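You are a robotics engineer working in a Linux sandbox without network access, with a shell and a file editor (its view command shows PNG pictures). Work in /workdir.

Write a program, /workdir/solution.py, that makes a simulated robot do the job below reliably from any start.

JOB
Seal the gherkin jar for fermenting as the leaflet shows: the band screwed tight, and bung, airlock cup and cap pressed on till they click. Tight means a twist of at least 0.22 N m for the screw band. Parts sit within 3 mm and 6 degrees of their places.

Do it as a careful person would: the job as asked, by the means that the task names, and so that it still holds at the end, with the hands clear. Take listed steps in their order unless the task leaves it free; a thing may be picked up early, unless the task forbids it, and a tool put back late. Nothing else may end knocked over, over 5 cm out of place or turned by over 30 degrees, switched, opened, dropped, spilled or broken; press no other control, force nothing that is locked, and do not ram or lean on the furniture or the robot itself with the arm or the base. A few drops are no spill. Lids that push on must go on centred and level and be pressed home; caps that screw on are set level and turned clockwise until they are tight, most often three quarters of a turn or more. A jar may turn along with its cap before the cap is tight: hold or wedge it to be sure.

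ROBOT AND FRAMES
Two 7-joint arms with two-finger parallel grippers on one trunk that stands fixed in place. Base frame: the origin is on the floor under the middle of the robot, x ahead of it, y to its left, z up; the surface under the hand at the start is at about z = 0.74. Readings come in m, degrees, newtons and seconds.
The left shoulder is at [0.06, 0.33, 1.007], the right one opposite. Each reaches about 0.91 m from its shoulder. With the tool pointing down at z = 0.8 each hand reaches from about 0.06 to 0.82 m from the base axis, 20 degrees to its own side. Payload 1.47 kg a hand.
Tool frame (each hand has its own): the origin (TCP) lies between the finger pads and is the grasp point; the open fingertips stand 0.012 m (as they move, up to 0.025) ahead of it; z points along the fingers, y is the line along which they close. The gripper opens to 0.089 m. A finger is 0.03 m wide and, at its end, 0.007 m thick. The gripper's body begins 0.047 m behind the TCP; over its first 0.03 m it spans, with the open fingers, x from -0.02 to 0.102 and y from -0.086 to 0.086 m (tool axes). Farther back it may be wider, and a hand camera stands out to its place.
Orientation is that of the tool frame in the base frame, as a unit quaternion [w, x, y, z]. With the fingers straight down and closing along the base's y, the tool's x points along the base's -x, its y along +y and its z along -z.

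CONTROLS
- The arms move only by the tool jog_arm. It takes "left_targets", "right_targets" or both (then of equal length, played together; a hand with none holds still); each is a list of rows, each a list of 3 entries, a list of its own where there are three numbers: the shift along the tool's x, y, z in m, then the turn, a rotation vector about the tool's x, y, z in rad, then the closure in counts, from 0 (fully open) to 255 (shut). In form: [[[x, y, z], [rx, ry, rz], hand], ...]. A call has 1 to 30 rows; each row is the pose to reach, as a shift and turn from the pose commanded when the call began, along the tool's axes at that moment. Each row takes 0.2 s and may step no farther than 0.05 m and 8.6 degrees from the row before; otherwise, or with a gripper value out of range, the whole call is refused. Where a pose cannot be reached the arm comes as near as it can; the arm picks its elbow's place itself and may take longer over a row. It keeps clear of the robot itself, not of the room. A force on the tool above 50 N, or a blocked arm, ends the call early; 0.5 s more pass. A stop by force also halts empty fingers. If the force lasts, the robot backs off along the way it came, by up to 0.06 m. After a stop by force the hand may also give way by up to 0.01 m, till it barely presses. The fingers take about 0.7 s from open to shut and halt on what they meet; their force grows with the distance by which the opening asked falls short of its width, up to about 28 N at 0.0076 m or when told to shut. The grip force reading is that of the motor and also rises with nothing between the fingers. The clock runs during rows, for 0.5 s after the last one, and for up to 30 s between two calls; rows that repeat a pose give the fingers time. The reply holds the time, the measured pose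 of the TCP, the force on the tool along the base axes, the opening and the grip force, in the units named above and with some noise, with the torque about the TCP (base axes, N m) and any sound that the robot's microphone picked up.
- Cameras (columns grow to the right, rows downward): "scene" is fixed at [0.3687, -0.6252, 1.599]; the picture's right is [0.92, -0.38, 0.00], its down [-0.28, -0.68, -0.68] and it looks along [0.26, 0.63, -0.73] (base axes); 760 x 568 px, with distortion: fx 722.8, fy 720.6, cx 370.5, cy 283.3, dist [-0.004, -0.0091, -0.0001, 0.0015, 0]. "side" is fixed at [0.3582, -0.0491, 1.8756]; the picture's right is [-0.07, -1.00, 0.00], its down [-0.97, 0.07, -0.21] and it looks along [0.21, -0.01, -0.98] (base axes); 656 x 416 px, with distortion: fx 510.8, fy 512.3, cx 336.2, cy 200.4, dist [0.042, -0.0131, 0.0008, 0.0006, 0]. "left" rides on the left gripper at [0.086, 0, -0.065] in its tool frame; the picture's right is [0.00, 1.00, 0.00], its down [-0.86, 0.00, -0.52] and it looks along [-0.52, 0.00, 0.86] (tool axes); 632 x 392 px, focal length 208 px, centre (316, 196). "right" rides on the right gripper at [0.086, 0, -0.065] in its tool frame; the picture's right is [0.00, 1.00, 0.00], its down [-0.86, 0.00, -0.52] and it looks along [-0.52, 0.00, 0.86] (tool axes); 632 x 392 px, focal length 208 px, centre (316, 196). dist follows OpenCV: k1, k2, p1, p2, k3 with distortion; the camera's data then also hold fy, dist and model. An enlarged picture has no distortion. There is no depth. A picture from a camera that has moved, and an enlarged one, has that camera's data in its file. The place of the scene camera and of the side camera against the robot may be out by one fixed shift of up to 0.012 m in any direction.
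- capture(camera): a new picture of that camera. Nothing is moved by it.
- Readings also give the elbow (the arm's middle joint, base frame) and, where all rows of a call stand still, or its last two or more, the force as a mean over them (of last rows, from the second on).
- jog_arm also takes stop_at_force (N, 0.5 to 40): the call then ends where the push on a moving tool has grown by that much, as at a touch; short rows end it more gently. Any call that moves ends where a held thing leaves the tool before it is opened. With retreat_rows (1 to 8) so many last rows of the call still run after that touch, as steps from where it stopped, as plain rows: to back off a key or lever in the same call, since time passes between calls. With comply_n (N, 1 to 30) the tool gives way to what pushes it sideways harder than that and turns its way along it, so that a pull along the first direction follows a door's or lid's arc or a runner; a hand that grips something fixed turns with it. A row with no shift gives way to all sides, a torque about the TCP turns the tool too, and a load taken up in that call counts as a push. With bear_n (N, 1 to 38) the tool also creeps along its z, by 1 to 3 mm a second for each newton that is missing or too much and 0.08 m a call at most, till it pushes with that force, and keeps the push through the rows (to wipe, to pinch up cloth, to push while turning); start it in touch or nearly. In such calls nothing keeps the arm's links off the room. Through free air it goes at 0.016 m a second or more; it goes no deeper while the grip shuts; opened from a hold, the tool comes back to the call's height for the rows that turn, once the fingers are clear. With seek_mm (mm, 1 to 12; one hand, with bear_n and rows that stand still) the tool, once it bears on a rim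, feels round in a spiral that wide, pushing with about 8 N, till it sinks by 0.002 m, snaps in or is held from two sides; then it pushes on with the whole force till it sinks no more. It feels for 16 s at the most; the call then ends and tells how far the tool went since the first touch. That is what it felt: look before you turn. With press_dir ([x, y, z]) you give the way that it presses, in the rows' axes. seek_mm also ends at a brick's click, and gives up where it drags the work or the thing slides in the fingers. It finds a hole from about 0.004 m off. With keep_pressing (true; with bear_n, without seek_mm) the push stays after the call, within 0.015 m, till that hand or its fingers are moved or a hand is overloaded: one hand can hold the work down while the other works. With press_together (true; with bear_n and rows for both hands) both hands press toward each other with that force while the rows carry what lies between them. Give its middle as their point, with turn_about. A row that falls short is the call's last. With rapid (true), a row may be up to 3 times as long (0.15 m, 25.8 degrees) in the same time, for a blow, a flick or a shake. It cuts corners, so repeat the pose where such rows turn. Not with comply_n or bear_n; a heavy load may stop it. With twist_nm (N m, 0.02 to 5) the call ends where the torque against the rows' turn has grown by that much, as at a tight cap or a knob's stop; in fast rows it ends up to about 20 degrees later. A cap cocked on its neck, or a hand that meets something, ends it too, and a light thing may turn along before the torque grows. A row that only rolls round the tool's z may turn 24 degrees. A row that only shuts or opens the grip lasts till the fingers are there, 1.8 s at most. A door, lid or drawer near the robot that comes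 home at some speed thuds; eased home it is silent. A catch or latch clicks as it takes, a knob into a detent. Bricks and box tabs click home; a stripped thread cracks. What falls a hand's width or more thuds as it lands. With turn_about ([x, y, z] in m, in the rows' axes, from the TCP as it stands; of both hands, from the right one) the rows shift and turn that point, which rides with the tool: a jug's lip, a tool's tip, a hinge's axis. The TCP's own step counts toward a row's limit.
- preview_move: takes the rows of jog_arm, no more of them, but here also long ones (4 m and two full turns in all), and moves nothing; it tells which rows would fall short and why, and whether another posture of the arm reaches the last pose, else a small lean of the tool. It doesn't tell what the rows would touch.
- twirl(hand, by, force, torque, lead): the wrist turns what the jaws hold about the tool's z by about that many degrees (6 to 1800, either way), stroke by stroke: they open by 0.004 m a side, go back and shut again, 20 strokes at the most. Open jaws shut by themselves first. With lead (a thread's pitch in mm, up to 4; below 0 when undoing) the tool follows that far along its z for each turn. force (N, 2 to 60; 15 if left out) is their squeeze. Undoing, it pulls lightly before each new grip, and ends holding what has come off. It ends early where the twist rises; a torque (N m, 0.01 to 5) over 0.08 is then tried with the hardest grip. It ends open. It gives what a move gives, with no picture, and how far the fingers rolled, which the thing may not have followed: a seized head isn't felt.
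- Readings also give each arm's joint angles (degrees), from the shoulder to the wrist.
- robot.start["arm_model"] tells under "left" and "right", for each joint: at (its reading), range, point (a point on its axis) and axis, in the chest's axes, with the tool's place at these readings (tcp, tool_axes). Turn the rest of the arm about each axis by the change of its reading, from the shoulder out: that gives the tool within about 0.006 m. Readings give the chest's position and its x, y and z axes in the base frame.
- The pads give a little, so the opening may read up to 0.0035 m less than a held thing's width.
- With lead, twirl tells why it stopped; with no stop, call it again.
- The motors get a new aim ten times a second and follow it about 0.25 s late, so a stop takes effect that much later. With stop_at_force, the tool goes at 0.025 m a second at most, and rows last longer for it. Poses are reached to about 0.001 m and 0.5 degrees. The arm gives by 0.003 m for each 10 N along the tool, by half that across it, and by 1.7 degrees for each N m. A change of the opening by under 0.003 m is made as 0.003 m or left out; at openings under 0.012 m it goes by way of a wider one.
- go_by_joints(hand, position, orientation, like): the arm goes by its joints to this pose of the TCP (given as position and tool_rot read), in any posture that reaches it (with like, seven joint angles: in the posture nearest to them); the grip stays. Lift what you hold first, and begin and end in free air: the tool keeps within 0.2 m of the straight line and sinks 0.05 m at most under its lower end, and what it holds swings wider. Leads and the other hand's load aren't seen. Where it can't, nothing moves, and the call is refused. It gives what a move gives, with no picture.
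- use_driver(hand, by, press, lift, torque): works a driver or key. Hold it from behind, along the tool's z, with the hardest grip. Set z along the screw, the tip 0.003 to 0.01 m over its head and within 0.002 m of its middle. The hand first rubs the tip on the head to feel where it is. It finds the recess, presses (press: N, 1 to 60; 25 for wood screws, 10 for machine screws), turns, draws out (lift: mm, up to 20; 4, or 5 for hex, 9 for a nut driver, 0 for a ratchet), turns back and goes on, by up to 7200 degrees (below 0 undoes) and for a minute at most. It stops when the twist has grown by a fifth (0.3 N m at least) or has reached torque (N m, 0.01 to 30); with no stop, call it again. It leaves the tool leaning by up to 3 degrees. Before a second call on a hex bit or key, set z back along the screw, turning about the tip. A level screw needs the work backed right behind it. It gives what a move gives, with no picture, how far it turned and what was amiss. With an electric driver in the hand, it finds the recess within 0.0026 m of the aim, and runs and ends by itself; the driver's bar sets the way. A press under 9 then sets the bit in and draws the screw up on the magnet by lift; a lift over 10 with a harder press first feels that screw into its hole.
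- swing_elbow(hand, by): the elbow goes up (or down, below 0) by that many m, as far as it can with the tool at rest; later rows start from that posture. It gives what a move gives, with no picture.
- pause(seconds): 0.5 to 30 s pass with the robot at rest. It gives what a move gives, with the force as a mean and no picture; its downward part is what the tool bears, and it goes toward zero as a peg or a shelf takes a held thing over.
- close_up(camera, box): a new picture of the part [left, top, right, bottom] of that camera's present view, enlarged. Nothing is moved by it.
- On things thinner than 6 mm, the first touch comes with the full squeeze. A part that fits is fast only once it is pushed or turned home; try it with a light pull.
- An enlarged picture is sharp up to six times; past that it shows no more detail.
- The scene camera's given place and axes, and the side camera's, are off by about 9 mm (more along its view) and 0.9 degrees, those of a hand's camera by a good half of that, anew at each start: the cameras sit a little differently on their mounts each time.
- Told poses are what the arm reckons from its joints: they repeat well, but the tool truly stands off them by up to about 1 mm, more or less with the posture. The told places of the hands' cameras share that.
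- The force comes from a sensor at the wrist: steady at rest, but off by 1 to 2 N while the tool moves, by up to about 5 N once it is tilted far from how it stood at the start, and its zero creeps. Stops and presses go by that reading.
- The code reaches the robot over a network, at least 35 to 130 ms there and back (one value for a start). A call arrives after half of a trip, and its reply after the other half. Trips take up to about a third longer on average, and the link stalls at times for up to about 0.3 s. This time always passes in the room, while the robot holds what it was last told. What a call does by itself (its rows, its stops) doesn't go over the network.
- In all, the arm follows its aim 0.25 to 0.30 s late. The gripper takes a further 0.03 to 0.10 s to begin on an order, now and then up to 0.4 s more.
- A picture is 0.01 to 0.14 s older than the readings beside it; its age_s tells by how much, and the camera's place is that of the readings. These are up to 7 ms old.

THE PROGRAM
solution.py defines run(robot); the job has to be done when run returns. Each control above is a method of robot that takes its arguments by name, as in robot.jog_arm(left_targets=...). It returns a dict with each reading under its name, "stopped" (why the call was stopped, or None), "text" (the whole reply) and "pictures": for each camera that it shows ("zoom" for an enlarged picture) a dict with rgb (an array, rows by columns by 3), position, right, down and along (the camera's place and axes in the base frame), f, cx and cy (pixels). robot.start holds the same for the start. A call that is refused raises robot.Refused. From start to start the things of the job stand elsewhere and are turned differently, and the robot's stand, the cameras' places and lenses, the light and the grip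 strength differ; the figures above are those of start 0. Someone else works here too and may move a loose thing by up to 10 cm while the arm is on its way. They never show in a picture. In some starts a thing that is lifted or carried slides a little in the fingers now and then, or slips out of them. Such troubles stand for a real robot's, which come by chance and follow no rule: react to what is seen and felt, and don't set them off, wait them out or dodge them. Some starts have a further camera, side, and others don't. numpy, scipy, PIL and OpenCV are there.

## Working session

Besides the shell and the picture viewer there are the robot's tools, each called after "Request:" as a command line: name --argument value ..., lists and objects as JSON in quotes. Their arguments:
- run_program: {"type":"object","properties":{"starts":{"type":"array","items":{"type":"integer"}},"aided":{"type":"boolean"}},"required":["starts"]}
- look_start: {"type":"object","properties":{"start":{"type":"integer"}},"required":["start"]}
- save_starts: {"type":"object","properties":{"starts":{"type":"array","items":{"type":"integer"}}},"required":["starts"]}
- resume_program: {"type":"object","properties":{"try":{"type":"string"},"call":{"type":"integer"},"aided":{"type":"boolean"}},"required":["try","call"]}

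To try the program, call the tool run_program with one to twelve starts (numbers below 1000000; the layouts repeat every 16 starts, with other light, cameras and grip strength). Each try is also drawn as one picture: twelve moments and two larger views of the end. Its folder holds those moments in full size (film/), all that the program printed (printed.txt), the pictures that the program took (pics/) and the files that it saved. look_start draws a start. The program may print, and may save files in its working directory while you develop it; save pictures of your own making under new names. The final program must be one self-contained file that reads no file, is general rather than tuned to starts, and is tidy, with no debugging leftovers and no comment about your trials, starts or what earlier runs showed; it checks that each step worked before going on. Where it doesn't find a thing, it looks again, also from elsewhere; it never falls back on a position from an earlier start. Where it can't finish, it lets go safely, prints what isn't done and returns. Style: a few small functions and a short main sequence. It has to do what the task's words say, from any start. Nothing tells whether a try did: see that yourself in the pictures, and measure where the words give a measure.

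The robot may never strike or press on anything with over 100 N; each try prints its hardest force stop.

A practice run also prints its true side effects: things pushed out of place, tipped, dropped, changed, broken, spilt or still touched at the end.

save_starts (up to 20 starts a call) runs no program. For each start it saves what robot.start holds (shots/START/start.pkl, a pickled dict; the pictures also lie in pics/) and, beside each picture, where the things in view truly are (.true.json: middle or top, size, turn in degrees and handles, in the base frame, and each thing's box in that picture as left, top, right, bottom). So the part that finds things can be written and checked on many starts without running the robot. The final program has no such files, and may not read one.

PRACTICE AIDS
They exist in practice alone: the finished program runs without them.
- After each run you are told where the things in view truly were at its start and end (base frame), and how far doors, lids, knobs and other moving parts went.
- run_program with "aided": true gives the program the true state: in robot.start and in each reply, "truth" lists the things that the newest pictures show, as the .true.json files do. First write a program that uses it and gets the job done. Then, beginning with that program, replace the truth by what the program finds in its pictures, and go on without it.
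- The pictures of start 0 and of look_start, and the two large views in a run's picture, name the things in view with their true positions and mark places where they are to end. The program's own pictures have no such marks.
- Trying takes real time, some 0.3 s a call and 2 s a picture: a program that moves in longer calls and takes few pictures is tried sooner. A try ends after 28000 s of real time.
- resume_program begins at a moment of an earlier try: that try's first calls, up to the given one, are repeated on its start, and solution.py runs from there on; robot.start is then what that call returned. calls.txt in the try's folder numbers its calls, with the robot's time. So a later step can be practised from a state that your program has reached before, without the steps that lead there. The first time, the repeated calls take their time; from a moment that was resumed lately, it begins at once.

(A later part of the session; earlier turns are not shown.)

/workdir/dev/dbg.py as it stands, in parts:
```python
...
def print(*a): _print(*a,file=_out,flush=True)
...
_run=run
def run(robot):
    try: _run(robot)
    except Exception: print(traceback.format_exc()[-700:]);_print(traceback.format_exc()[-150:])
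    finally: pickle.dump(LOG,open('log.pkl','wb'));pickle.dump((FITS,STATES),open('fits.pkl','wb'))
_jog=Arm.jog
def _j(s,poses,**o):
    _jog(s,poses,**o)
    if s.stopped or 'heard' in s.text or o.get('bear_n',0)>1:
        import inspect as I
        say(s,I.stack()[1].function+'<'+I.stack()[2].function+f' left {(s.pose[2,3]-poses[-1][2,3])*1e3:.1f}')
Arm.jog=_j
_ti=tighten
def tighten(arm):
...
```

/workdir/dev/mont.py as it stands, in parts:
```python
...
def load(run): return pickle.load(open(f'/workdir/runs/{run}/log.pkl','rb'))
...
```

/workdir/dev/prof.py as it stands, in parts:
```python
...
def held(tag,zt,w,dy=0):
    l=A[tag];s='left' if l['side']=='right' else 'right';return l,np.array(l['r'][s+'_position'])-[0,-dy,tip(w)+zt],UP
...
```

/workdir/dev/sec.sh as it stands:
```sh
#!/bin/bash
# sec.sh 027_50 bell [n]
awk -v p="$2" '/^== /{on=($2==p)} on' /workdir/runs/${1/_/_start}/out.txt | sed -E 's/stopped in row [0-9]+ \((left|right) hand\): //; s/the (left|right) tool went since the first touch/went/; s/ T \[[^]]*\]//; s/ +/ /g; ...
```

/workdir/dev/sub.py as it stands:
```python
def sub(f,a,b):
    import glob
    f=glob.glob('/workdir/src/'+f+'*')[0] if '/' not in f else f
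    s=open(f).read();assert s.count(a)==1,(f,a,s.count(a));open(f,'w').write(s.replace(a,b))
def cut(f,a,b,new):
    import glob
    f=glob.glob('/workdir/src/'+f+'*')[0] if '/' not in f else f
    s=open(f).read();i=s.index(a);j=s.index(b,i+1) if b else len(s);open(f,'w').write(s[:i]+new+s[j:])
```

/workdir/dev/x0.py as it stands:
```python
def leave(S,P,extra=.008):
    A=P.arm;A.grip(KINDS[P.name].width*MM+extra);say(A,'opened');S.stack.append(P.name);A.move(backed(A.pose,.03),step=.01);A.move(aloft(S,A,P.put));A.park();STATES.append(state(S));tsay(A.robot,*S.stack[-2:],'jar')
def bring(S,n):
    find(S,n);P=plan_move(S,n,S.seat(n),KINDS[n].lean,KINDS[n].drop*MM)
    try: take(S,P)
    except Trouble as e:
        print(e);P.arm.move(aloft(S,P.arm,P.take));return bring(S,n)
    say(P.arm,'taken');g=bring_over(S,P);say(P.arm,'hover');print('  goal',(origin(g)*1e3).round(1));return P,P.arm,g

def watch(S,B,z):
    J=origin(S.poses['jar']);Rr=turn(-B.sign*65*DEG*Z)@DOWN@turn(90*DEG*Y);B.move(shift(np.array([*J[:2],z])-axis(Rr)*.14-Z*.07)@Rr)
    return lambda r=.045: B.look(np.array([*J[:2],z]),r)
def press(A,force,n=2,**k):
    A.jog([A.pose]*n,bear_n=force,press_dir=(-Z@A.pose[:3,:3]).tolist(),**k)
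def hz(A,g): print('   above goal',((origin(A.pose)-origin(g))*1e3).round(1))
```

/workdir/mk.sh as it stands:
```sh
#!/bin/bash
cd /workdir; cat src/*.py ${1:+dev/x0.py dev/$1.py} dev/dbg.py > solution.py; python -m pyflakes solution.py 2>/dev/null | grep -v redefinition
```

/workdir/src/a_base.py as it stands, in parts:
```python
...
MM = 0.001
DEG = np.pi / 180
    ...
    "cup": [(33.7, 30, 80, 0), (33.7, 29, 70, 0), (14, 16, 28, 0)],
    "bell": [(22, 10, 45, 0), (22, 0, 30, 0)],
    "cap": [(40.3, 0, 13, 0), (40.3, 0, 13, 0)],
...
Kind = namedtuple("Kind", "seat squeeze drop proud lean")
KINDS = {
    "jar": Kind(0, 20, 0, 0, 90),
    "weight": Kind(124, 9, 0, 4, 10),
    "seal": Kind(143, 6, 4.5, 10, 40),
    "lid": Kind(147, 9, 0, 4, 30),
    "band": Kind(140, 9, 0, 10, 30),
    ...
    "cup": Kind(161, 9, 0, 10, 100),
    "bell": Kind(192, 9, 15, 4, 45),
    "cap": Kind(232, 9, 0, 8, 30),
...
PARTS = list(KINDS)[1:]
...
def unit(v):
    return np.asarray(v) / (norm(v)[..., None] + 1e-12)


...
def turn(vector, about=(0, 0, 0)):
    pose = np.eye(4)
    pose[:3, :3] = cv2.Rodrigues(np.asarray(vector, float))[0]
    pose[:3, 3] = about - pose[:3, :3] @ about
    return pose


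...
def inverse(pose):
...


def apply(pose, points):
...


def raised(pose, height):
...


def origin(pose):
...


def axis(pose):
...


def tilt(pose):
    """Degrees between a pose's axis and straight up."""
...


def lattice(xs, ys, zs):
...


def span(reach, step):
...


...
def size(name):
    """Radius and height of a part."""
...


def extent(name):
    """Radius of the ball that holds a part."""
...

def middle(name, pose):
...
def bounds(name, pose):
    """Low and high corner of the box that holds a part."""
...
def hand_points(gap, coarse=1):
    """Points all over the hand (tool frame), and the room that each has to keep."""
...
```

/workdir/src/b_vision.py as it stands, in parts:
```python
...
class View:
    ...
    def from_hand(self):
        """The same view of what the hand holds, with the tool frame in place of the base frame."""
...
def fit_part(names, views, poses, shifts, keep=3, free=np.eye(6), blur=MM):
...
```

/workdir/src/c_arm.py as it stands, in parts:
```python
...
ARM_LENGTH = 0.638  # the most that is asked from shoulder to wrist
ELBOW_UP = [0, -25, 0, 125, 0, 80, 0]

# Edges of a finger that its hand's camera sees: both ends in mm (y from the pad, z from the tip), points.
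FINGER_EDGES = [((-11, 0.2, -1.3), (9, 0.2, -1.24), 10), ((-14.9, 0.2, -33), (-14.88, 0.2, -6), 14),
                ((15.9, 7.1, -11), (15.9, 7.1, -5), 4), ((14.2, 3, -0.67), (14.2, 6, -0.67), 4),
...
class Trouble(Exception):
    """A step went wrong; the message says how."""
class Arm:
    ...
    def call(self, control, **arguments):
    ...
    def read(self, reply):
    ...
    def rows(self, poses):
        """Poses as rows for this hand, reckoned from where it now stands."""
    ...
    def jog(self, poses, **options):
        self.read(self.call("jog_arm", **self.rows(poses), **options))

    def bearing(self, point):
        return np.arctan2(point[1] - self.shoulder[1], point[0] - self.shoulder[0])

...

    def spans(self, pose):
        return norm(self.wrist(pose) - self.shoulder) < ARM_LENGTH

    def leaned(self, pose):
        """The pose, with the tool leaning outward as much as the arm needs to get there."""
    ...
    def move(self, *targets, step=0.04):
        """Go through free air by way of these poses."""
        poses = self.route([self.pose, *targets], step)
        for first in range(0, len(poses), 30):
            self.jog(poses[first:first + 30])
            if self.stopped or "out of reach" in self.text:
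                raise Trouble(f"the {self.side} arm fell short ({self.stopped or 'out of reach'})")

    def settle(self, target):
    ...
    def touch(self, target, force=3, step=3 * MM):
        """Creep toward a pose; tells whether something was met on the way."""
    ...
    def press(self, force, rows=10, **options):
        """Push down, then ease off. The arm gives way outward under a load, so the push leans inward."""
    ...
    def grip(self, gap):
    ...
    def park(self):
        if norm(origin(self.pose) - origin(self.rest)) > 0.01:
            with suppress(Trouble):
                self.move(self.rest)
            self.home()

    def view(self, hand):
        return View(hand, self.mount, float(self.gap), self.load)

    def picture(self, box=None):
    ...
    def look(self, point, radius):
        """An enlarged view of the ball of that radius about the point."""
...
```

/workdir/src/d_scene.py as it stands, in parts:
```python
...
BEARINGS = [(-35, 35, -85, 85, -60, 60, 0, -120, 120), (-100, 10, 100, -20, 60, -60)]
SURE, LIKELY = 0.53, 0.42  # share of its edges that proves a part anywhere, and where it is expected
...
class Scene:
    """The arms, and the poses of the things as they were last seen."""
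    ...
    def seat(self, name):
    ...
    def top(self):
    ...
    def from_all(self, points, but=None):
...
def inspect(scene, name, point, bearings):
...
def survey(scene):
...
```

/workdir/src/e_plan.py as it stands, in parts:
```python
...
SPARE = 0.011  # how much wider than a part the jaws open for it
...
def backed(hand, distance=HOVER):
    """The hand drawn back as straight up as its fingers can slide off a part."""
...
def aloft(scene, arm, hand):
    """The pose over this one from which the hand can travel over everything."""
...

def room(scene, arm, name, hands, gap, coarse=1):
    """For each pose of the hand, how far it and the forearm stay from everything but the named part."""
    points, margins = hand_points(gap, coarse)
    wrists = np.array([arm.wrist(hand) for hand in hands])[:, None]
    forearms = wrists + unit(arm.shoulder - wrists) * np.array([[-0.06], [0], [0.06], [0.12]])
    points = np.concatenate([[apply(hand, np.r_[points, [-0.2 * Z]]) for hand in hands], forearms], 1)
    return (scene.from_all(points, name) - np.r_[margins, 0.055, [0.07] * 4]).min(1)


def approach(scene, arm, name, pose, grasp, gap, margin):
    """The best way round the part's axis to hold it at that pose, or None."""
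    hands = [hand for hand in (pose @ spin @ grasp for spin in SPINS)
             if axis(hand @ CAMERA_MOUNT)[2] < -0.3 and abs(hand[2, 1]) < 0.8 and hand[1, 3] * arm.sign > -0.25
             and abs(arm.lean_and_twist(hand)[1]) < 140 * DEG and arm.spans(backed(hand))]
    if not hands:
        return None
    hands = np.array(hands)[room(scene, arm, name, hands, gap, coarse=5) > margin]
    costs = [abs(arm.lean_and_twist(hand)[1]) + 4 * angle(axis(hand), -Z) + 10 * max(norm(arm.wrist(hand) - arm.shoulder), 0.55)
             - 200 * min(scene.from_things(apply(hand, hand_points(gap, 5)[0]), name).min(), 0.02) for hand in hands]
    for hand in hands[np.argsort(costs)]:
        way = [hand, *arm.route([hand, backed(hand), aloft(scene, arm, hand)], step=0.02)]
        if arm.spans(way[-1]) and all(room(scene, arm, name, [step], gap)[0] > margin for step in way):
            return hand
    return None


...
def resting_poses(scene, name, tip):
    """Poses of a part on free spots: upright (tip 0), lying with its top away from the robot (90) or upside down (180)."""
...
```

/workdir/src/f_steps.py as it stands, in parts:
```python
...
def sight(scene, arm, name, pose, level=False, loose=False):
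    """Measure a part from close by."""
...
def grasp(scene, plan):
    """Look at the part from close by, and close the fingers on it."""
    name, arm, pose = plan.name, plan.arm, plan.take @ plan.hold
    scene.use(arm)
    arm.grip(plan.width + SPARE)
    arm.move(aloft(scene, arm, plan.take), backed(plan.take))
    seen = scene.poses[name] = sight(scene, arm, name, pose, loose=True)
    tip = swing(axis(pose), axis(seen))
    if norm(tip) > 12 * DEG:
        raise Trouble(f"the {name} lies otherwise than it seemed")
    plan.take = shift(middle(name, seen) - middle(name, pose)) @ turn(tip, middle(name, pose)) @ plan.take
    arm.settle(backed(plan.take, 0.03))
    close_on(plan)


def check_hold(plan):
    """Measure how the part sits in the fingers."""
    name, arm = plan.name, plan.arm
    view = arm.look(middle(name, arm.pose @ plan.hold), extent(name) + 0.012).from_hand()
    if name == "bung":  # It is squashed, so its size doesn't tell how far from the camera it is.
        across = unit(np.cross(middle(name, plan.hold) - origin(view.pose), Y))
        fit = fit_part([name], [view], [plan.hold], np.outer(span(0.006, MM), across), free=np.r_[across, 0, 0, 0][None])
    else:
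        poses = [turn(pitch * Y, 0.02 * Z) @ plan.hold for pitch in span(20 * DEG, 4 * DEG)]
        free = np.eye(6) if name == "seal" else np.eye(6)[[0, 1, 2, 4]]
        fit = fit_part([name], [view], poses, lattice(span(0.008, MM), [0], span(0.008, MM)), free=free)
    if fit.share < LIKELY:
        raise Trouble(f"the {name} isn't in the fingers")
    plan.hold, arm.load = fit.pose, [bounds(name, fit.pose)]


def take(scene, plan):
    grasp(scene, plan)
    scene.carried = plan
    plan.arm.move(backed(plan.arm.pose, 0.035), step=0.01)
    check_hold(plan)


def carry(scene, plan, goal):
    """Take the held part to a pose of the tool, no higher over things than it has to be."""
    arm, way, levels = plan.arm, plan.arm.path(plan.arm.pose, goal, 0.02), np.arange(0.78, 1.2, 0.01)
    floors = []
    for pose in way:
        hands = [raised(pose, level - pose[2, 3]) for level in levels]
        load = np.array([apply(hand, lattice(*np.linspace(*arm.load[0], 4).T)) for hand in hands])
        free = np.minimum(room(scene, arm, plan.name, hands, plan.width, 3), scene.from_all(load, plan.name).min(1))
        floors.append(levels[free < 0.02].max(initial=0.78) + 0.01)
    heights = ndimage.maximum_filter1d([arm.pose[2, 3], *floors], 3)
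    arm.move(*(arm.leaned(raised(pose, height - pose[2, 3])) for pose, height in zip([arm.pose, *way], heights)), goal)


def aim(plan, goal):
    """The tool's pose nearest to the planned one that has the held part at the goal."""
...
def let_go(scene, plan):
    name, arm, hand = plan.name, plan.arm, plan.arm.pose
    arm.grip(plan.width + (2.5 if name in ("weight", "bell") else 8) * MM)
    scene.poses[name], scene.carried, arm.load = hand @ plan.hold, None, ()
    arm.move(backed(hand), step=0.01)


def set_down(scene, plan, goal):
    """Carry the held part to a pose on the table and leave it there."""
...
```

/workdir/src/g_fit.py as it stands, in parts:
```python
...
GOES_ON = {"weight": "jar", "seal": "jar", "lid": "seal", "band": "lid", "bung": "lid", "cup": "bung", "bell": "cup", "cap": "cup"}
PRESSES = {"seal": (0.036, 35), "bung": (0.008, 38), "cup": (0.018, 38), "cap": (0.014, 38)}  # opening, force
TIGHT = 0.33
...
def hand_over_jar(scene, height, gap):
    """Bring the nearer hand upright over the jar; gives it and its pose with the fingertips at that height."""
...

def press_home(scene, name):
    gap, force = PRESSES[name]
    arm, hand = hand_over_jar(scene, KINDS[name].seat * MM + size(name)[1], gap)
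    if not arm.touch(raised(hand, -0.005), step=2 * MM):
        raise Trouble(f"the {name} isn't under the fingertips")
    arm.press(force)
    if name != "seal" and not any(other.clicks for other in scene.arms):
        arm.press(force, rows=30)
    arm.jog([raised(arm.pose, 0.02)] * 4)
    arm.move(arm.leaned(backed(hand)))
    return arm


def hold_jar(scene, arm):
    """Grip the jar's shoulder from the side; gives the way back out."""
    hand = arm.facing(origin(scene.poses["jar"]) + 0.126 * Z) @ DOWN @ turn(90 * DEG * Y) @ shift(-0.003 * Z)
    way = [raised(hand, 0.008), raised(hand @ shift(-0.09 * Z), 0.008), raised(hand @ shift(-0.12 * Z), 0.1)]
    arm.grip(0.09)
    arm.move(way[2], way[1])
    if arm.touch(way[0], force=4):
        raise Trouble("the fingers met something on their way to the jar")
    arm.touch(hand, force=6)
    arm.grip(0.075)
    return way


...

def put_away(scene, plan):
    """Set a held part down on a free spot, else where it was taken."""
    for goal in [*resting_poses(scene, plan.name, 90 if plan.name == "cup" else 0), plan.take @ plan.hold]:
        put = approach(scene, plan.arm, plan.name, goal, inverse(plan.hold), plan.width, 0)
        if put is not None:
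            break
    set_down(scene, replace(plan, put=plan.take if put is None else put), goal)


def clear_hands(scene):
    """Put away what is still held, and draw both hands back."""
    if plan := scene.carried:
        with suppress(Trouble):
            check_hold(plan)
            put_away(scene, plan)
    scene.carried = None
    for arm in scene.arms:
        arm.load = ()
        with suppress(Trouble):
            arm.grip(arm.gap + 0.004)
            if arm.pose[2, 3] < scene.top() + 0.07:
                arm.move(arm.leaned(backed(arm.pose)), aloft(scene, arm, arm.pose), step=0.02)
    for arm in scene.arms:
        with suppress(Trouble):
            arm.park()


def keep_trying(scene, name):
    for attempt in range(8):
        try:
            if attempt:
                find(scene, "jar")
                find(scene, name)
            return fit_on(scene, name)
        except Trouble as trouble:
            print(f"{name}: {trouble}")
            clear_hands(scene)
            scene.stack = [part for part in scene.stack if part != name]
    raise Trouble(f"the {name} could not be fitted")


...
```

Request:
run_program --starts '[78,77,79]' --aided true

```text
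start 78: the program ran to its end; ended at 421 s after 359 calls; force stops 0; side effects: none; picture: runs/033_start78/film.png
truly, at the start (base frame, m): gherkin jar middle [0.661, -0.003, 0.829], turned -13.0 degrees; pickle weight middle [0.55, 0.036, 0.765], turned -136.0 degrees; rubber jar seal middle [0.593, 0.259, 0.759], turned -22.0 degrees; holed jar lid middle [0.64, 0.16, 0.764], turned -1.0 degrees; airlock bell middle [0.699, -0.292, 0.777], turned 27.0 degrees; screw band middle [0.755, 0.238, 0.763], turned 30.0 degrees; rubber bung middle [0.599, -0.138, 0.764], turned 123.0 degrees; airlock cup middle [0.752, -0.146, 0.771], turned -66.0 degrees; airlock cap middle [0.515, -0.255, 0.761], turned 148.0 degrees; pickling board middle [0.638, -0.031, 0.755], turned -93.0 degrees
truly, at the end (base frame, m): gherkin jar middle [0.661, -0.003, 0.829], turned -13.0 degrees; pickle weight middle [0.55, 0.036, 0.765], turned -136.0 degrees; rubber jar seal middle [0.593, 0.259, 0.759], turned -22.0 degrees; holed jar lid middle [0.64, 0.16, 0.764], turned -1.0 degrees; airlock bell middle [0.694, -0.298, 0.777], turned 20.0 degrees; screw band middle [0.755, 0.238, 0.763], turned 30.0 degrees; rubber bung middle [0.599, -0.138, 0.764], turned 123.0 degrees; airlock cup middle [0.755, -0.145, 0.771], turned 21.0 degrees; airlock cap middle [0.515, -0.255, 0.761], turned 148.0 degrees; fermenting jar leaflet middle [0.932, -0.305, 0.873], turned -91.0 degrees; pickling board middle [0.638, -0.031, 0.755], turned -93.0 degrees

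start 77: the program ran to its end; ended at 433 s after 359 calls; force stops 0; side effects: none; picture: runs/033_start77/film.png
truly, at the start (base frame, m): gherkin jar middle [0.625, 0.053, 0.829], turned 93.0 degrees; pickle weight middle [0.441, 0.197, 0.751], turned -146.0 degrees; rubber jar seal middle [0.524, 0.051, 0.759], turned -147.0 degrees; holed jar lid middle [0.619, -0.061, 0.764], turned -149.0 degrees; airlock bell middle [0.686, -0.207, 0.777], turned -30.0 degrees; screw band middle [0.675, 0.305, 0.763], turned -68.0 degrees; rubber bung middle [0.448, -0.129, 0.75], turned 64.0 degrees; airlock cup middle [0.734, 0.016, 0.771], turned 153.0 degrees; airlock cap middle [0.546, -0.199, 0.761], turned -54.0 degrees; pickling board middle [0.61, 0.05, 0.755], turned -90.0 degrees
truly, at the end (base frame, m): gherkin jar middle [0.625, 0.053, 0.829], turned 93.0 degrees; pickle weight middle [0.441, 0.197, 0.751], turned -146.0 degrees; rubber jar seal middle [0.524, 0.051, 0.759], turned -147.0 degrees; holed jar lid middle [0.619, -0.061, 0.764], turned -149.0 degrees; airlock bell middle [0.694, -0.216, 0.777], turned -36.0 degrees; screw band middle [0.675, 0.305, 0.763], turned -68.0 degrees; rubber bung middle [0.448, -0.129, 0.75], turned 64.0 degrees; airlock cup middle [0.734, 0.019, 0.771], turned 96.0 degrees; airlock cap middle [0.546, -0.199, 0.761], turned -54.0 degrees; fermenting jar leaflet middle [0.863, -0.249, 0.873], turned -89.0 degrees; pickling board middle [0.61, 0.05, 0.755], turned -90.0 degrees

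start 79: the program ran to its end; ended at 398 s after 352 calls; force stops 0; side effects: none; picture: runs/033_start79/film.png
truly, at the start (base frame, m): gherkin jar middle [0.704, 0.047, 0.829], turned 161.0 degrees; pickle weight middle [0.507, 0.257, 0.765], turned -73.0 degrees; rubber jar seal middle [0.537, 0.001, 0.759], turned -162.0 degrees; holed jar lid middle [0.7, 0.203, 0.764], turned 140.0 degrees; airlock bell middle [0.598, -0.238, 0.777], turned 27.0 degrees; screw band middle [0.679, 0.304, 0.763], turned -111.0 degrees; rubber bung middle [0.443, 0.018, 0.75], turned -39.0 degrees; airlock cup middle [0.586, -0.171, 0.771], turned -142.0 degrees; airlock cap middle [0.452, -0.049, 0.747], turned 31.0 degrees; pickling board middle [0.613, 0.021, 0.755], turned -90.0 degrees
truly, at the end (base frame, m): gherkin jar middle [0.704, 0.047, 0.829], turned 161.0 degrees; pickle weight middle [0.507, 0.257, 0.765], turned -73.0 degrees; rubber jar seal middle [0.537, 0.001, 0.759], turned -162.0 degrees; holed jar lid middle [0.7, 0.203, 0.764], turned 140.0 degrees; airlock bell middle [0.598, -0.238, 0.777], turned 25.0 degrees; screw band middle [0.679, 0.304, 0.763], turned -111.0 degrees; rubber bung middle [0.443, 0.018, 0.75], turned -39.0 degrees; airlock cup middle [0.587, -0.173, 0.771], turned -60.0 degrees; airlock cap middle [0.452, -0.049, 0.747], turned 31.0 degrees; pickling board middle [0.613, 0.021, 0.755], turned -90.0 degrees; fermenting jar leaflet middle [0.883, -0.276, 0.873], turned -91.0 degrees
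```

```bash
cd /workdir && for r in runs/033*; do grep RES $r/out.txt | cut -c5- | sort -s -k1,1 > /tmp/$(basename $r).txt; done; paste /tmp/033_*.txt
```

```text
0 0.0215 0.0228 [0.3 0.9]	0 0.022 0.0228 [-0.6  1.1]	0 0.0216 0.0227 [0.6 1.2]
0 0.0211 0.0228 [2.7 6.9]	0 0.0212 0.0228 [-0.3 -0.7]	0 0.0213 0.0227 [-0.2  0.2]
0 0.0211 0.0228 [0.2 0.5]	0 0.0212 0.0228 [0.6 0.5]	0 0.0213 0.0227 [ 5.7 -1.9]
0 0.0215 0.0228 [-0.6 -0.4]	0 0.0212 0.0228 [-3.2 -0.4]	0 0.0213 0.0227 [-0.1 -0.7]
0 0.0211 0.0228 [-1.4 -0.9]	0 0.0212 0.0228 [-4.   2.2]	0 0.0213 0.0227 [0.6 0.1]
0 0.0211 0.0228 [ 6.1 -0.1]	0 0.0212 0.0228 [ 0.5 -0.5]	0 0.0213 0.0227 [ 0.  -0.1]
0 0.0211 0.0228 [-0.5 -0.1]	0 0.0212 0.0228 [-1.6  0.4]	0 0.0213 0.0227 [ 0.9 -0.4]
1 0.0211 0.0228 [0.8 0.3]	1 0.0216 0.0228 [0. 0.]	1 0.0213 0.0227 [-1.1  1.6]
1 0.0211 0.0228 [ 0.8 -0.1]	1 0.0212 0.0228 [-1.  -0.9]	1 0.0213 0.0227 [-0.1 -0.6]
1 0.0211 0.0228 [0.8 0.6]	1 0.0212 0.0228 [0.7 0.2]	1 0.0213 0.0227 [0.2 0.3]
1 0.0211 0.0228 [ 1.4 -0.7]	1 0.0212 0.0228 [-0.7  1.9]	1 0.0213 0.0227 [-0.2  0.2]
1 0.0211 0.0228 [-0.9  0.5]	1 0.0212 0.0228 [ 0.2 -1.5]	1 0.0213 0.0227 [-0.9 -0.2]
1 0.0211 0.0228 [-0.7 -0. ]	1 0.0212 0.0228 [0.9 5.1]	1 0.0213 0.0227 [ 0.7 -0.4]
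1 0.0211 0.0228 [-0.5  0.1]	1 0.0212 0.0228 [-0.3  2.1]	1 0.0213 0.0227 [-4.6 -2. ]
2 0.0211 0.0224 [ 0.2 -0.3]	2 0.0216 0.0228 [ 0.2 -0.3]	2 0.0213 0.0224 [ 0.3 -0.4]
2 0.0211 0.0224 [0.3 0.5]	2 0.0212 0.0224 [-0.1 -0.8]	2 0.0213 0.0224 [1.5 1.1]
2 0.0211 0.0228 [-0.2  1. ]	2 0.0212 0.0224 [ 0.1 -0.1]	2 0.0213 0.0224 [-2.3 -1.3]
2 0.0211 0.0224 [-0.5  0.3]	2 0.0212 0.0224 [0.6 0.4]	2 0.0213 0.0224 [-0.3  0. ]
2 0.0211 0.0224 [-0.9  1. ]	2 0.0212 0.0224 [-0.3 -0.1]	2 0.0213 0.0224 [ 1.5 -0.3]
2 0.0211 0.0224 [-0.8  0.5]	2 0.0212 0.0224 [ 0.1 -0.6]	2 0.0213 0.0224 [-0.5  1. ]
2 0.0211 0.0224 [-0.2  0.1]	2 0.0212 0.0224 [-0.3 -0.1]	2 0.0213 0.0224 [ 1.2 -0.1]
3 0.0211 0.0224 [0.6 0.5]	3 0.0212 0.0224 [-0.3  0.4]	3 0.0213 0.0224 [0.4 0.6]
3 0.0211 0.0224 [-0.5 -0.2]	3 0.0212 0.0224 [2.1 0.5]	3 0.0213 0.0224 [-1.   0.3]
3 0.0211 0.0224 [ 0.2 -0.1]	3 0.0212 0.0224 [-0.1 -0.5]	3 0.0213 0.0224 [-0.7 -0.2]
3 0.0211 0.0224 [ 0.2 -0.6]	3 0.0212 0.0224 [-0.7 -0.4]	3 0.0213 0.0224 [ 0.1 -0. ]
3 0.0211 0.0224 [-1.5  0.9]	3 0.0212 0.0224 [0.4 0.1]	3 0.0213 0.0224 [ 0.9 -0.1]
3 0.0211 0.0224 [ 1.3 -0.4]	3 0.0212 0.0224 [ 1.3 -1.9]	3 0.0213 0.0224 [-0.7 -0.8]
3 0.0211 0.0224 [ 0.  -0.5]	3 0.0212 0.0224 [-0.1 -0.1]	3 0.0213 0.0224 [-1.5  3.5]
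```

```bash
cd /workdir/dev && python - <<'E'
from sub import *
# bell grip
sub('a_','"bell": [(22, 10, 45, 0), (22, 0, 30, 0)]','"bell": [(22, 10, 36, 0), (22, 0, 30, 0)]')
sub('a_','Kind(192, 9, 15, 4, 45)','Kind(192, 9, 22.2, 4, 20)')
sub('f_','''    arm.grip(plan.width + (2.5 if name in ("weight", "bell") else 8) * MM)
''','''    # The jaws open little inside the jar's neck, and less still to guide the bell as it slides into the cup.
    arm.grip(plan.width + {"weight": 2.5, "bell": 0.8}.get(name, 8) * MM)
''')
# wrist bulge
cut('e_','def room(','def approach','''def room(scene, arm, name, hands, gap, coarse=1):
    """For each pose of the hand, how far it and the forearm stay from everything but the named part."""
    points, margins = hand_points(gap, coarse)
    points = np.array([np.r_[apply(hand, points), arm.forearm(hand)] for hand in hands])
    return (scene.from_all(points, name) - np.r_[margins, FOREARM_RADII]).min(1)


''')
sub('c_','''    def spans(self, pose):''','''    def forearm(self, pose):
        """Middles of balls that cover the flange, the forearm and the housing on either side of the wrist."""
        wrist = self.wrist(pose)
        back = unit(self.shoulder - wrist)
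        aside = unit(np.cross(back, axis(pose)))
        return np.r_[[origin(pose) - 0.2 * axis(pose)], wrist + np.array(FOREARM) @ [back, aside]]

    def spans(self, pose):''')
sub('c_','''ELBOW_UP = [0, -25, 0, 125, 0, 80, 0]
''','''ELBOW_UP = [0, -25, 0, 125, 0, 80, 0]
FOREARM = [(-0.06, 0), (0, 0), (0.06, 0), (0.12, 0), *product((0, 0.06), (-0.06, 0.06))]  # back from the wrist, and aside
FOREARM_RADII = [0.055] + [0.07] * 4 + [0.06] * 4
''')
# hold check
cut('f_','def check_hold','def take(','''def is_held(plan):
    return plan.arm.gap > plan.width - (KINDS[plan.name].squeeze - 1.6) * MM


def check_hold(plan):
    """Measure how the part sits in the fingers."""
    name, arm = plan.name, plan.arm
    if not is_held(plan):
        raise Trouble(f"the {name} isn't in the fingers")
    view = arm.look(middle(name, arm.pose @ plan.hold), extent(name) + 0.012).from_hand()
    if name == "bung":  # It is squashed, so its size doesn't tell how far from the camera it is.
        across = unit(np.cross(middle(name, plan.hold) - origin(view.pose), Y))
        fit = fit_part([name], [view], [plan.hold], np.outer(span(0.006, MM), across), free=np.r_[across, 0, 0, 0][None])
    else:
        tips = lattice(span(4 * DEG * (name == "bell"), 4 * DEG), span(20 * DEG, 4 * DEG), [0])
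        poses = [turn(tip, 0.02 * Z) @ plan.hold for tip in tips]
        free = np.eye(6) if name in ("seal", "bell") else np.eye(6)[[0, 1, 2, 4]]
        fit = fit_part([name], [view], poses, lattice(span(0.008, MM), [0], span(0.008, MM)), free=free)
    if fit.share < LIKELY:
        raise Trouble(f"the {name} has shifted too far in the fingers")
    plan.hold, arm.load = fit.pose, [bounds(name, fit.pose)]


''')
sub('f_','''    floors = []
''','''    corners, floors = lattice(*np.linspace(*bounds(plan.name, plan.hold), 4).T), []
''')
sub('f_','apply(hand, lattice(*np.linspace(*arm.load[0], 4).T))','apply(hand, corners)')
sub('f_','''    check_hold(plan)
    hand = aim(plan, goal)
    arm.move(raised(hand, 0.015))
    arm.touch(raised(hand, -0.004), step=MM)
    let_go(scene, plan)
''','''    with suppress(Trouble):
        check_hold(plan)
    hand = aim(plan, goal)
    arm.move(raised(hand, 0.025))
    arm.touch(raised(hand, -0.004), step=MM)
    let_go(scene, plan)
''')
sub('f_','sight(scene, arm, name, pose, loose=True)','sight(scene, arm, name, pose, level=tilt(pose) < 2, loose=True)')
E
grep -n "let_go" ../src/*.py
```

```text
../src/f_steps.py:102:def let_go(scene, plan):
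../src/f_steps.py:119:    let_go(scene, plan)
../src/f_steps.py:181:            let_go(scene, plan)
../src/g_fit.py:37:            return let_go(scene, plan)
```

```bash
cd /workdir/dev && python - <<'E'
from sub import *
sub('f_','''    # The jaws open little inside the jar's neck, and less still to guide the bell as it slides into the cup.
    arm.grip(plan.width + {"weight": 2.5, "bell": 0.8}.get(name, 8) * MM)
''','''    if name == "bell":  # Barely open jaws guide it as it slides down.
        arm.grip(plan.width + 0.8 * MM)
    arm.grip(plan.width + (2.5 if name == "weight" else 8) * MM)
''')
sub('c_','''        self.read(self.call("jog_arm", **self.rows(poses), **options))
''','''        self.read(self.call("jog_arm", **self.rows(poses), **options))
        if "out of reach" in self.text:
            raise Trouble(f"the {self.side} arm fell short")
''')
sub('c_','''            if self.stopped or "out of reach" in self.text:
                raise Trouble(f"the {self.side} arm fell short ({self.stopped or 'out of reach'})")
''','''            if self.stopped:
                raise Trouble(f"the {self.side} arm was {self.stopped}")
''')
cut('g_','def put_away','def keep_trying','''def put_away(scene, plan):
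    """Set a held part down on a free spot, else where it was taken."""
    for goal in resting_poses(scene, plan.name, 90 if plan.name == "cup" else 0):
        put = approach(scene, plan.arm, plan.name, goal, inverse(plan.hold), plan.width + SPARE, 0)
        if put is not None:
            return set_down(scene, replace(plan, put=put), goal)
    set_down(scene, replace(plan, put=plan.take), scene.poses[plan.name])


def draw_back(scene, arm):
    """Lift a hand clear of things and park it, which also untwists the arm."""
    with suppress(Trouble):
        if arm.pose[2, 3] < scene.top() + 0.07:
            arm.move(arm.leaned(backed(arm.pose)), aloft(scene, arm, arm.pose), step=0.02)
    with suppress(Trouble):
        arm.park()


def clear_hands(scene):
    """Draw both hands back, and put away what is still held."""
    plan = scene.carried
    for arm in scene.arms:
        if not (plan and plan.arm is arm):
            with suppress(Trouble):
                arm.grip(arm.gap + 0.004)
    for arm in sorted(scene.arms, key=lambda arm: bool(arm.load)):
        draw_back(scene, arm)
    for _ in range(3):
        if scene.carried and is_held(plan):
            with suppress(Trouble):
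                put_away(scene, plan)
            draw_back(scene, plan.arm)
    if plan:
        scene.carried, plan.arm.load = None, ()


''')
sub('g_','''    arm.press(force)
    if name != "seal" and''','''    if name == "bung":
        arm.press(force / 2)
    arm.press(force)
    if name != "seal" and''')
cut('g_','def run(robot)',None,'''def run(robot):
    scene = Scene(robot)
    try:
        survey(scene)
        for name in PARTS:
            keep_trying(scene, name)
        print("The jar is sealed.")
    except Trouble as trouble:
        print(f"Stopped: {trouble}. Not fitted: {', '.join(name for name in PARTS if name not in scene.stack)}.")
    finally:
        clear_hands(scene)
''')
s=open('dbg.py').read()
s+='''
_rd2=Arm.read
def _rd3(s,r):
    _rd2(s,r);j=np.array(r[s.side+'_joint angles']);e=r[s.side+'_elbow'];odd=(abs(j[4])>100,abs(j[0])>140 or abs(j[2])>150,e[2]<1.03)
    if odd!=getattr(s,'odd',(False,)*3): print(f"  POSTURE {r['t']:.0f}",s.side[0],j.round().astype(int),e[2],origin(s.pose).round(2))
    s.odd=odd
    if 'leant' in s.text: print('LEANT',r['t'],re.findall('.*leant.*',s.text))
Arm.read=_rd3
'''
open('dbg.py','w').write(s)
E
grep -h "press<press_home\|press<lower_in" ../runs/029*/out.txt | grep "gap 0.00[789]" | cut -c1-130 | head -30; for s in 66 73 67; do ./sec.sh 029_$s bung | grep "touch\|press"; done
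```

```text
625 press<press_home left -5.3 l [591.5  44.  956. ] F [-2.1  1.   3.1] T [ 0.05 -0.01 -0.02] gap 0.0097 0.0 ['heard: snap', 'stop
698 press<press_home left -6.3 r [594.3 -61.4 955.6] F [-6.9 -4.6 39.5] T [-0.15  0.34  0.03] gap 0.0072 10.3 ['heard: snap']
700 press<press_home left 0.1 r [594.7 -61.4 955.7] F [-0.8  0.3  1.7] T [ 0.03 -0.01  0.  ] gap 0.008 0.1 ['stopped in row 5 (rig
662 press<press_home left -6.6 l [566.2  16.7 956.2] F [-0.5  0.5  0.9] T [-0.02  0.   -0.01] gap 0.0086 0.1 ['heard: snap', 'stop
600 press<press_home left -7.8 l [616.5  69.  956.1] F [-0.1  0.4  0.4] T [-0.03  0.    0.01] gap 0.0096 0.1 ['heard: snap', 'stop
857 press<press_home left -8.2 l [607.7  20.3 956. ] F [0.3 0.2 1.8] T [ 0.    0.17 -0.01] gap 0.0084 0.1 ['heard: snap', 'stops s
660 press<press_home left -5.8 r [636.6 -44.  956.5] F [-4.2 -3.1 38.5] T [-0.21  0.31  0.  ] gap 0.0095 0.1 ['heard: snap']
550 press<press_home left -7.7 l [589.7 104.2 954.7] F [-8.9  1.3 37.9] T [ 0.26  0.47 -0.05] gap 0.0099 3.3 ['heard: snap']
552 press<press_home left 1.0 l [590.4 106.3 955.7] F [-0.2 -0.8  1.2] T [0.06 0.02 0.  ] gap 0.0081 0.0 ['stopped in row 6 (left 
551 press<press_home left -5.7 r [642.2 -66.8 957. ] F [-5.6 -4.  39.2] T [-0.06  0.35  0.03] gap 0.0088 0.7 ['heard: snap']
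609 press<press_home left -5.4 l [598.6 116.4 956.3] F [-10.6   3.4  40.1] T [0.35 0.36 0.  ] gap 0.0096 0.8 ['heard: snap']
587 press<press_home left -6.6 r [627.7 -28.8 956.3] F [-6.4 -4.3 38.4] T [-0.2   0.33  0.01] gap 0.0084 0.1 ['heard: snap']
559 press<press_home left -8.0 l [542.9 110.5 956. ] F [-9.4  5.  39.1] T [0.13 0.43 0.01] gap 0.0081 0.4 ['heard: snap']
589 touch<lower_in left 11.1 l [592.8 43.4 957.3] F [-0.3 -0.4 0.6] gap 0.0226 16.9 ['touch']
591 press<lower_in left -0.6 l [592.9 43.9 956.7] F [0.1 0.6 9.5] gap 0.0226 16.8 []
610 press<lower_in left -4.0 l [593.1 44.6 952.6] F [-3.1 0. 8.6] gap 0.0222 15.7 ['went: [0.0004, 0.0006, -0.0042]']
623 touch<press_home left 10.1 l [592.5 44.1 961.3] F [-0.4 0.5 0.9] gap 0.0097 0.0 ['touch']
625 press<press_home left -5.3 l [591.5 44. 956. ] F [-2.1 1. 3.1] gap 0.0097 0.0 ['heard: snap', 'stops so far: 1, the hardest at 50 N', 'the force on the tool passed it
843 touch<lower_in left 9.9 l [610.3 17.8 957. ] F [ 0.5 -0.1 1. ] gap 0.0229 17.8 ['touch']
855 touch<press_home left 13.0 l [608.4 19.4 964.2] F [0.6 0.2 0.9] gap 0.0084 0.0 ['touch']
857 press<press_home left -8.2 l [607.7 20.3 956. ] F [0.3 0.2 1.8] gap 0.0084 0.1 ['heard: snap', 'stops so far: 1, the hardest at 63 N', 'the force on the tool passed i
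679 touch<lower_in left 10.4 r [595.4 -61.4 956.4] F [ 0.3 -0.3 0.4] gap 0.0224 18.7 ['touch']
681 press<lower_in left -2.1 r [595. -61.4 954.3] F [-1.6 -1.6 10.4] gap 0.0224 18.6 []
695 touch<press_home left 10.7 r [595. -61.8 961.9] F [-0.3 -0.4 0.9] gap 0.0096 0.0 ['touch']
698 press<press_home left -6.3 r [594.3 -61.4 955.6] F [-6.9 -4.6 39.5] gap 0.0072 10.3 ['heard: snap']
700 press<press_home left 0.1 r [594.7 -61.4 955.7] F [-0.8 0.3 1.7] gap 0.008 0.1 ['the held thing left the tool']
```

```bash
cd /workdir; for r in runs/029* runs/027*; do s=${r#runs/}; s=${s/start/}; echo -n "$s: "; for p in weight seal lid band bung cup bell cap; do echo -n "$p $(dev/sec.sh $s $p 999 | grep -c 'snap\|click') "; done; echo; done; grep -ho "heard: [a-z, ]*" runs/02[79]*/out.txt | sort | uniq -c; grep -h " tight " runs/029*/out.txt | cut -c1-110
```

```text
029_66: weight 0 seal 0 lid 0 band 0 bung 1 cup 1 bell 0 cap 1 
029_67: weight 0 seal 0 lid 0 band 0 bung 1 cup 1 bell 0 cap 1 
029_68: weight 0 seal 0 lid 0 band 0 bung 1 cup 1 bell 0 cap 1 
029_71: weight 0 seal 0 lid 0 band 0 bung 1 cup 1 bell 0 cap 1 
029_72: weight 0 seal 0 lid 0 band 0 bung 0 cup 0 bell 0 cap 0 
029_73: weight 0 seal 0 lid 0 band 0 bung 1 cup 1 bell 0 cap 1 
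029_74: weight 0 seal 0 lid 0 band 0 bung 1 cup 1 bell 0 cap 1 
029_75: weight 0 seal 0 lid 0 band 0 bung 1 cup 1 bell 0 cap 1 
029_76: weight 0 seal 0 lid 0 band 0 bung 1 cup 1 bell 0 cap 1 
029_77: weight 0 seal 0 lid 0 band 0 bung 1 cup 1 bell 0 cap 1 
029_78: weight 0 seal 0 lid 0 band 0 bung 1 cup 1 bell 0 cap 1 
029_79: weight 0 seal 0 lid 0 band 0 bung 1 cup 1 bell 0 cap 1 
027_48: weight 0 seal 0 lid 0 band 0 bung 1 cup 1 bell 0 cap 1 
027_49: weight 0 seal 0 lid 0 band 0 bung 1 cup 1 bell 0 cap 1 
027_50: weight 0 seal 0 lid 0 band 0 bung 1 cup 1 bell 0 cap 0 
027_51: weight 0 seal 0 lid 0 band 0 bung 1 cup 1 bell 0 cap 1 
027_52: weight 0 seal 0 lid 0 band 0 bung 1 cup 0 bell 0 cap 0 
027_53: weight 0 seal 0 lid 0 band 0 bung 1 cup 1 bell 0 cap 1 
027_54: weight 0 seal 0 lid 0 band 0 bung 1 cup 1 bell 0 cap 1 
027_55: weight 0 seal 0 lid 0 band 0 bung 1 cup 1 bell 0 cap 1 
027_56: weight 0 seal 0 lid 0 band 0 bung 1 cup 1 bell 0 cap 0 
027_58: weight 0 seal 0 lid 0 band 0 bung 1 cup 0 bell 0 cap 0 
027_59: weight 0 seal 0 lid 0 band 0 bung 1 cup 1 bell 0 cap 0 
027_60: weight 0 seal 0 lid 0 band 0 bung 1 cup 1 bell 0 cap 0 
     61 heard: snap
      9 heard: thud
      1 heard: thud, thud
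530 tight l [592.9  46.  913.8] F [-1.3 -0.2  0.1] T [ 0.07 -0.04  0.59] gap 0.0589 27.7 []
622 tight r [594.2 -62.  912.9] F [-0.5 -1.5  0.2] T [ 0.08 -0.03  0.46] gap 0.0592 27.8 []
583 tight l [566.6  16.  912.9] F [-0.2 -0.1  0.2] T [-0.05 -0.02  0.42] gap 0.0585 27.6 []
531 tight l [615.7  69.2 913.3] F [-0.1 -0.5  0.4] T [ 0.03 -0.02  0.49] gap 0.0596 27.3 []
745 tight l [608.   18.4 913.7] F [ 1.1 -0.6  0.8] T [0.   0.19 0.35] gap 0.0596 28.0 []
576 tight r [635.4 -45.3 912.9] F [-0.6 -2.8  0.7] T [-0.05  0.04  0.44] gap 0.0592 28.0 []
474 tight l [590.5 106.9 914.4] F [ 0.1 -1.2  0.3] T [0.1  0.   0.57] gap 0.0589 27.9 []
479 tight r [641.2 -66.1 912.7] F [ 0.3 -1.6  0.7] T [0.1  0.05 0.53] gap 0.0592 27.5 []
527 tight l [598.4 117.7 913.3] F [ 0.1 -0.8  0.1] T [ 0.1  -0.03  0.34] gap 0.0597 27.2 []
514 tight r [626.4 -29.3 913.6] F [-0.1 -0.7  0. ] T [ 0.02 -0.04  0.34] gap 0.0588 27.9 []
487 tight l [542.9 110.8 914.2] F [-0.6  0.   2.1] T [-0.01 -0.11  0.47] gap 0.0591 28.0 []
```

```bash
cd /workdir/dev && python - <<'E'
from sub import *
cut('g_','def press_home','def hold_jar','''def press_home(scene, name):
    """Press a part down with the fingertips; all but the seal have to click."""
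    def is_home():
        return name == "seal" or any(arm.clicks for arm in scene.arms)

    gap, forces = PRESSES[name]
    arm, hand = hand_over_jar(scene, KINDS[name].seat * MM + size(name)[1], gap)
    if not arm.touch(raised(hand, -0.005), step=2 * MM):
        raise Trouble(f"the {name} isn't under the fingertips")
    for force in forces:
        arm.press(force)
    if not is_home():
        arm.press(forces[-1], rows=30)
    arm.jog([raised(arm.pose, 0.02)] * 4)
    arm.move(arm.leaned(backed(hand)))
    if not is_home():
        raise Trouble(f"the {name} didn't click")
    return arm


''')
sub('g_','''PRESSES = {"seal": (0.036, 35), "bung": (0.008, 38), "cup": (0.018, 38), "cap": (0.014, 38)}  # opening, force''',
'''PRESSES = {"seal": (0.036, [35]), "bung": (0.008, [19, 38]), "cup": (0.018, [38]), "cap": (0.014, [38])}  # opening, forces''')
E
cat > x6.py <<'E'

_kt=keep_trying
def keep_trying(S,n):
    _kt(S,n)
    for m in PARTS[PARTS.index(n):][:2]:
        f=inspect(S,m,middle(m,S.seat(m)),BEARINGS[0]);print('SEAT',m,m==n,round(f.share,2),((middle(m,f.pose)-middle(m,S.seat(m)))*1e3).round(1),round(tilt(f.pose)))
E
cd ..; ./mk.sh x6
```

```text
(no output)
```

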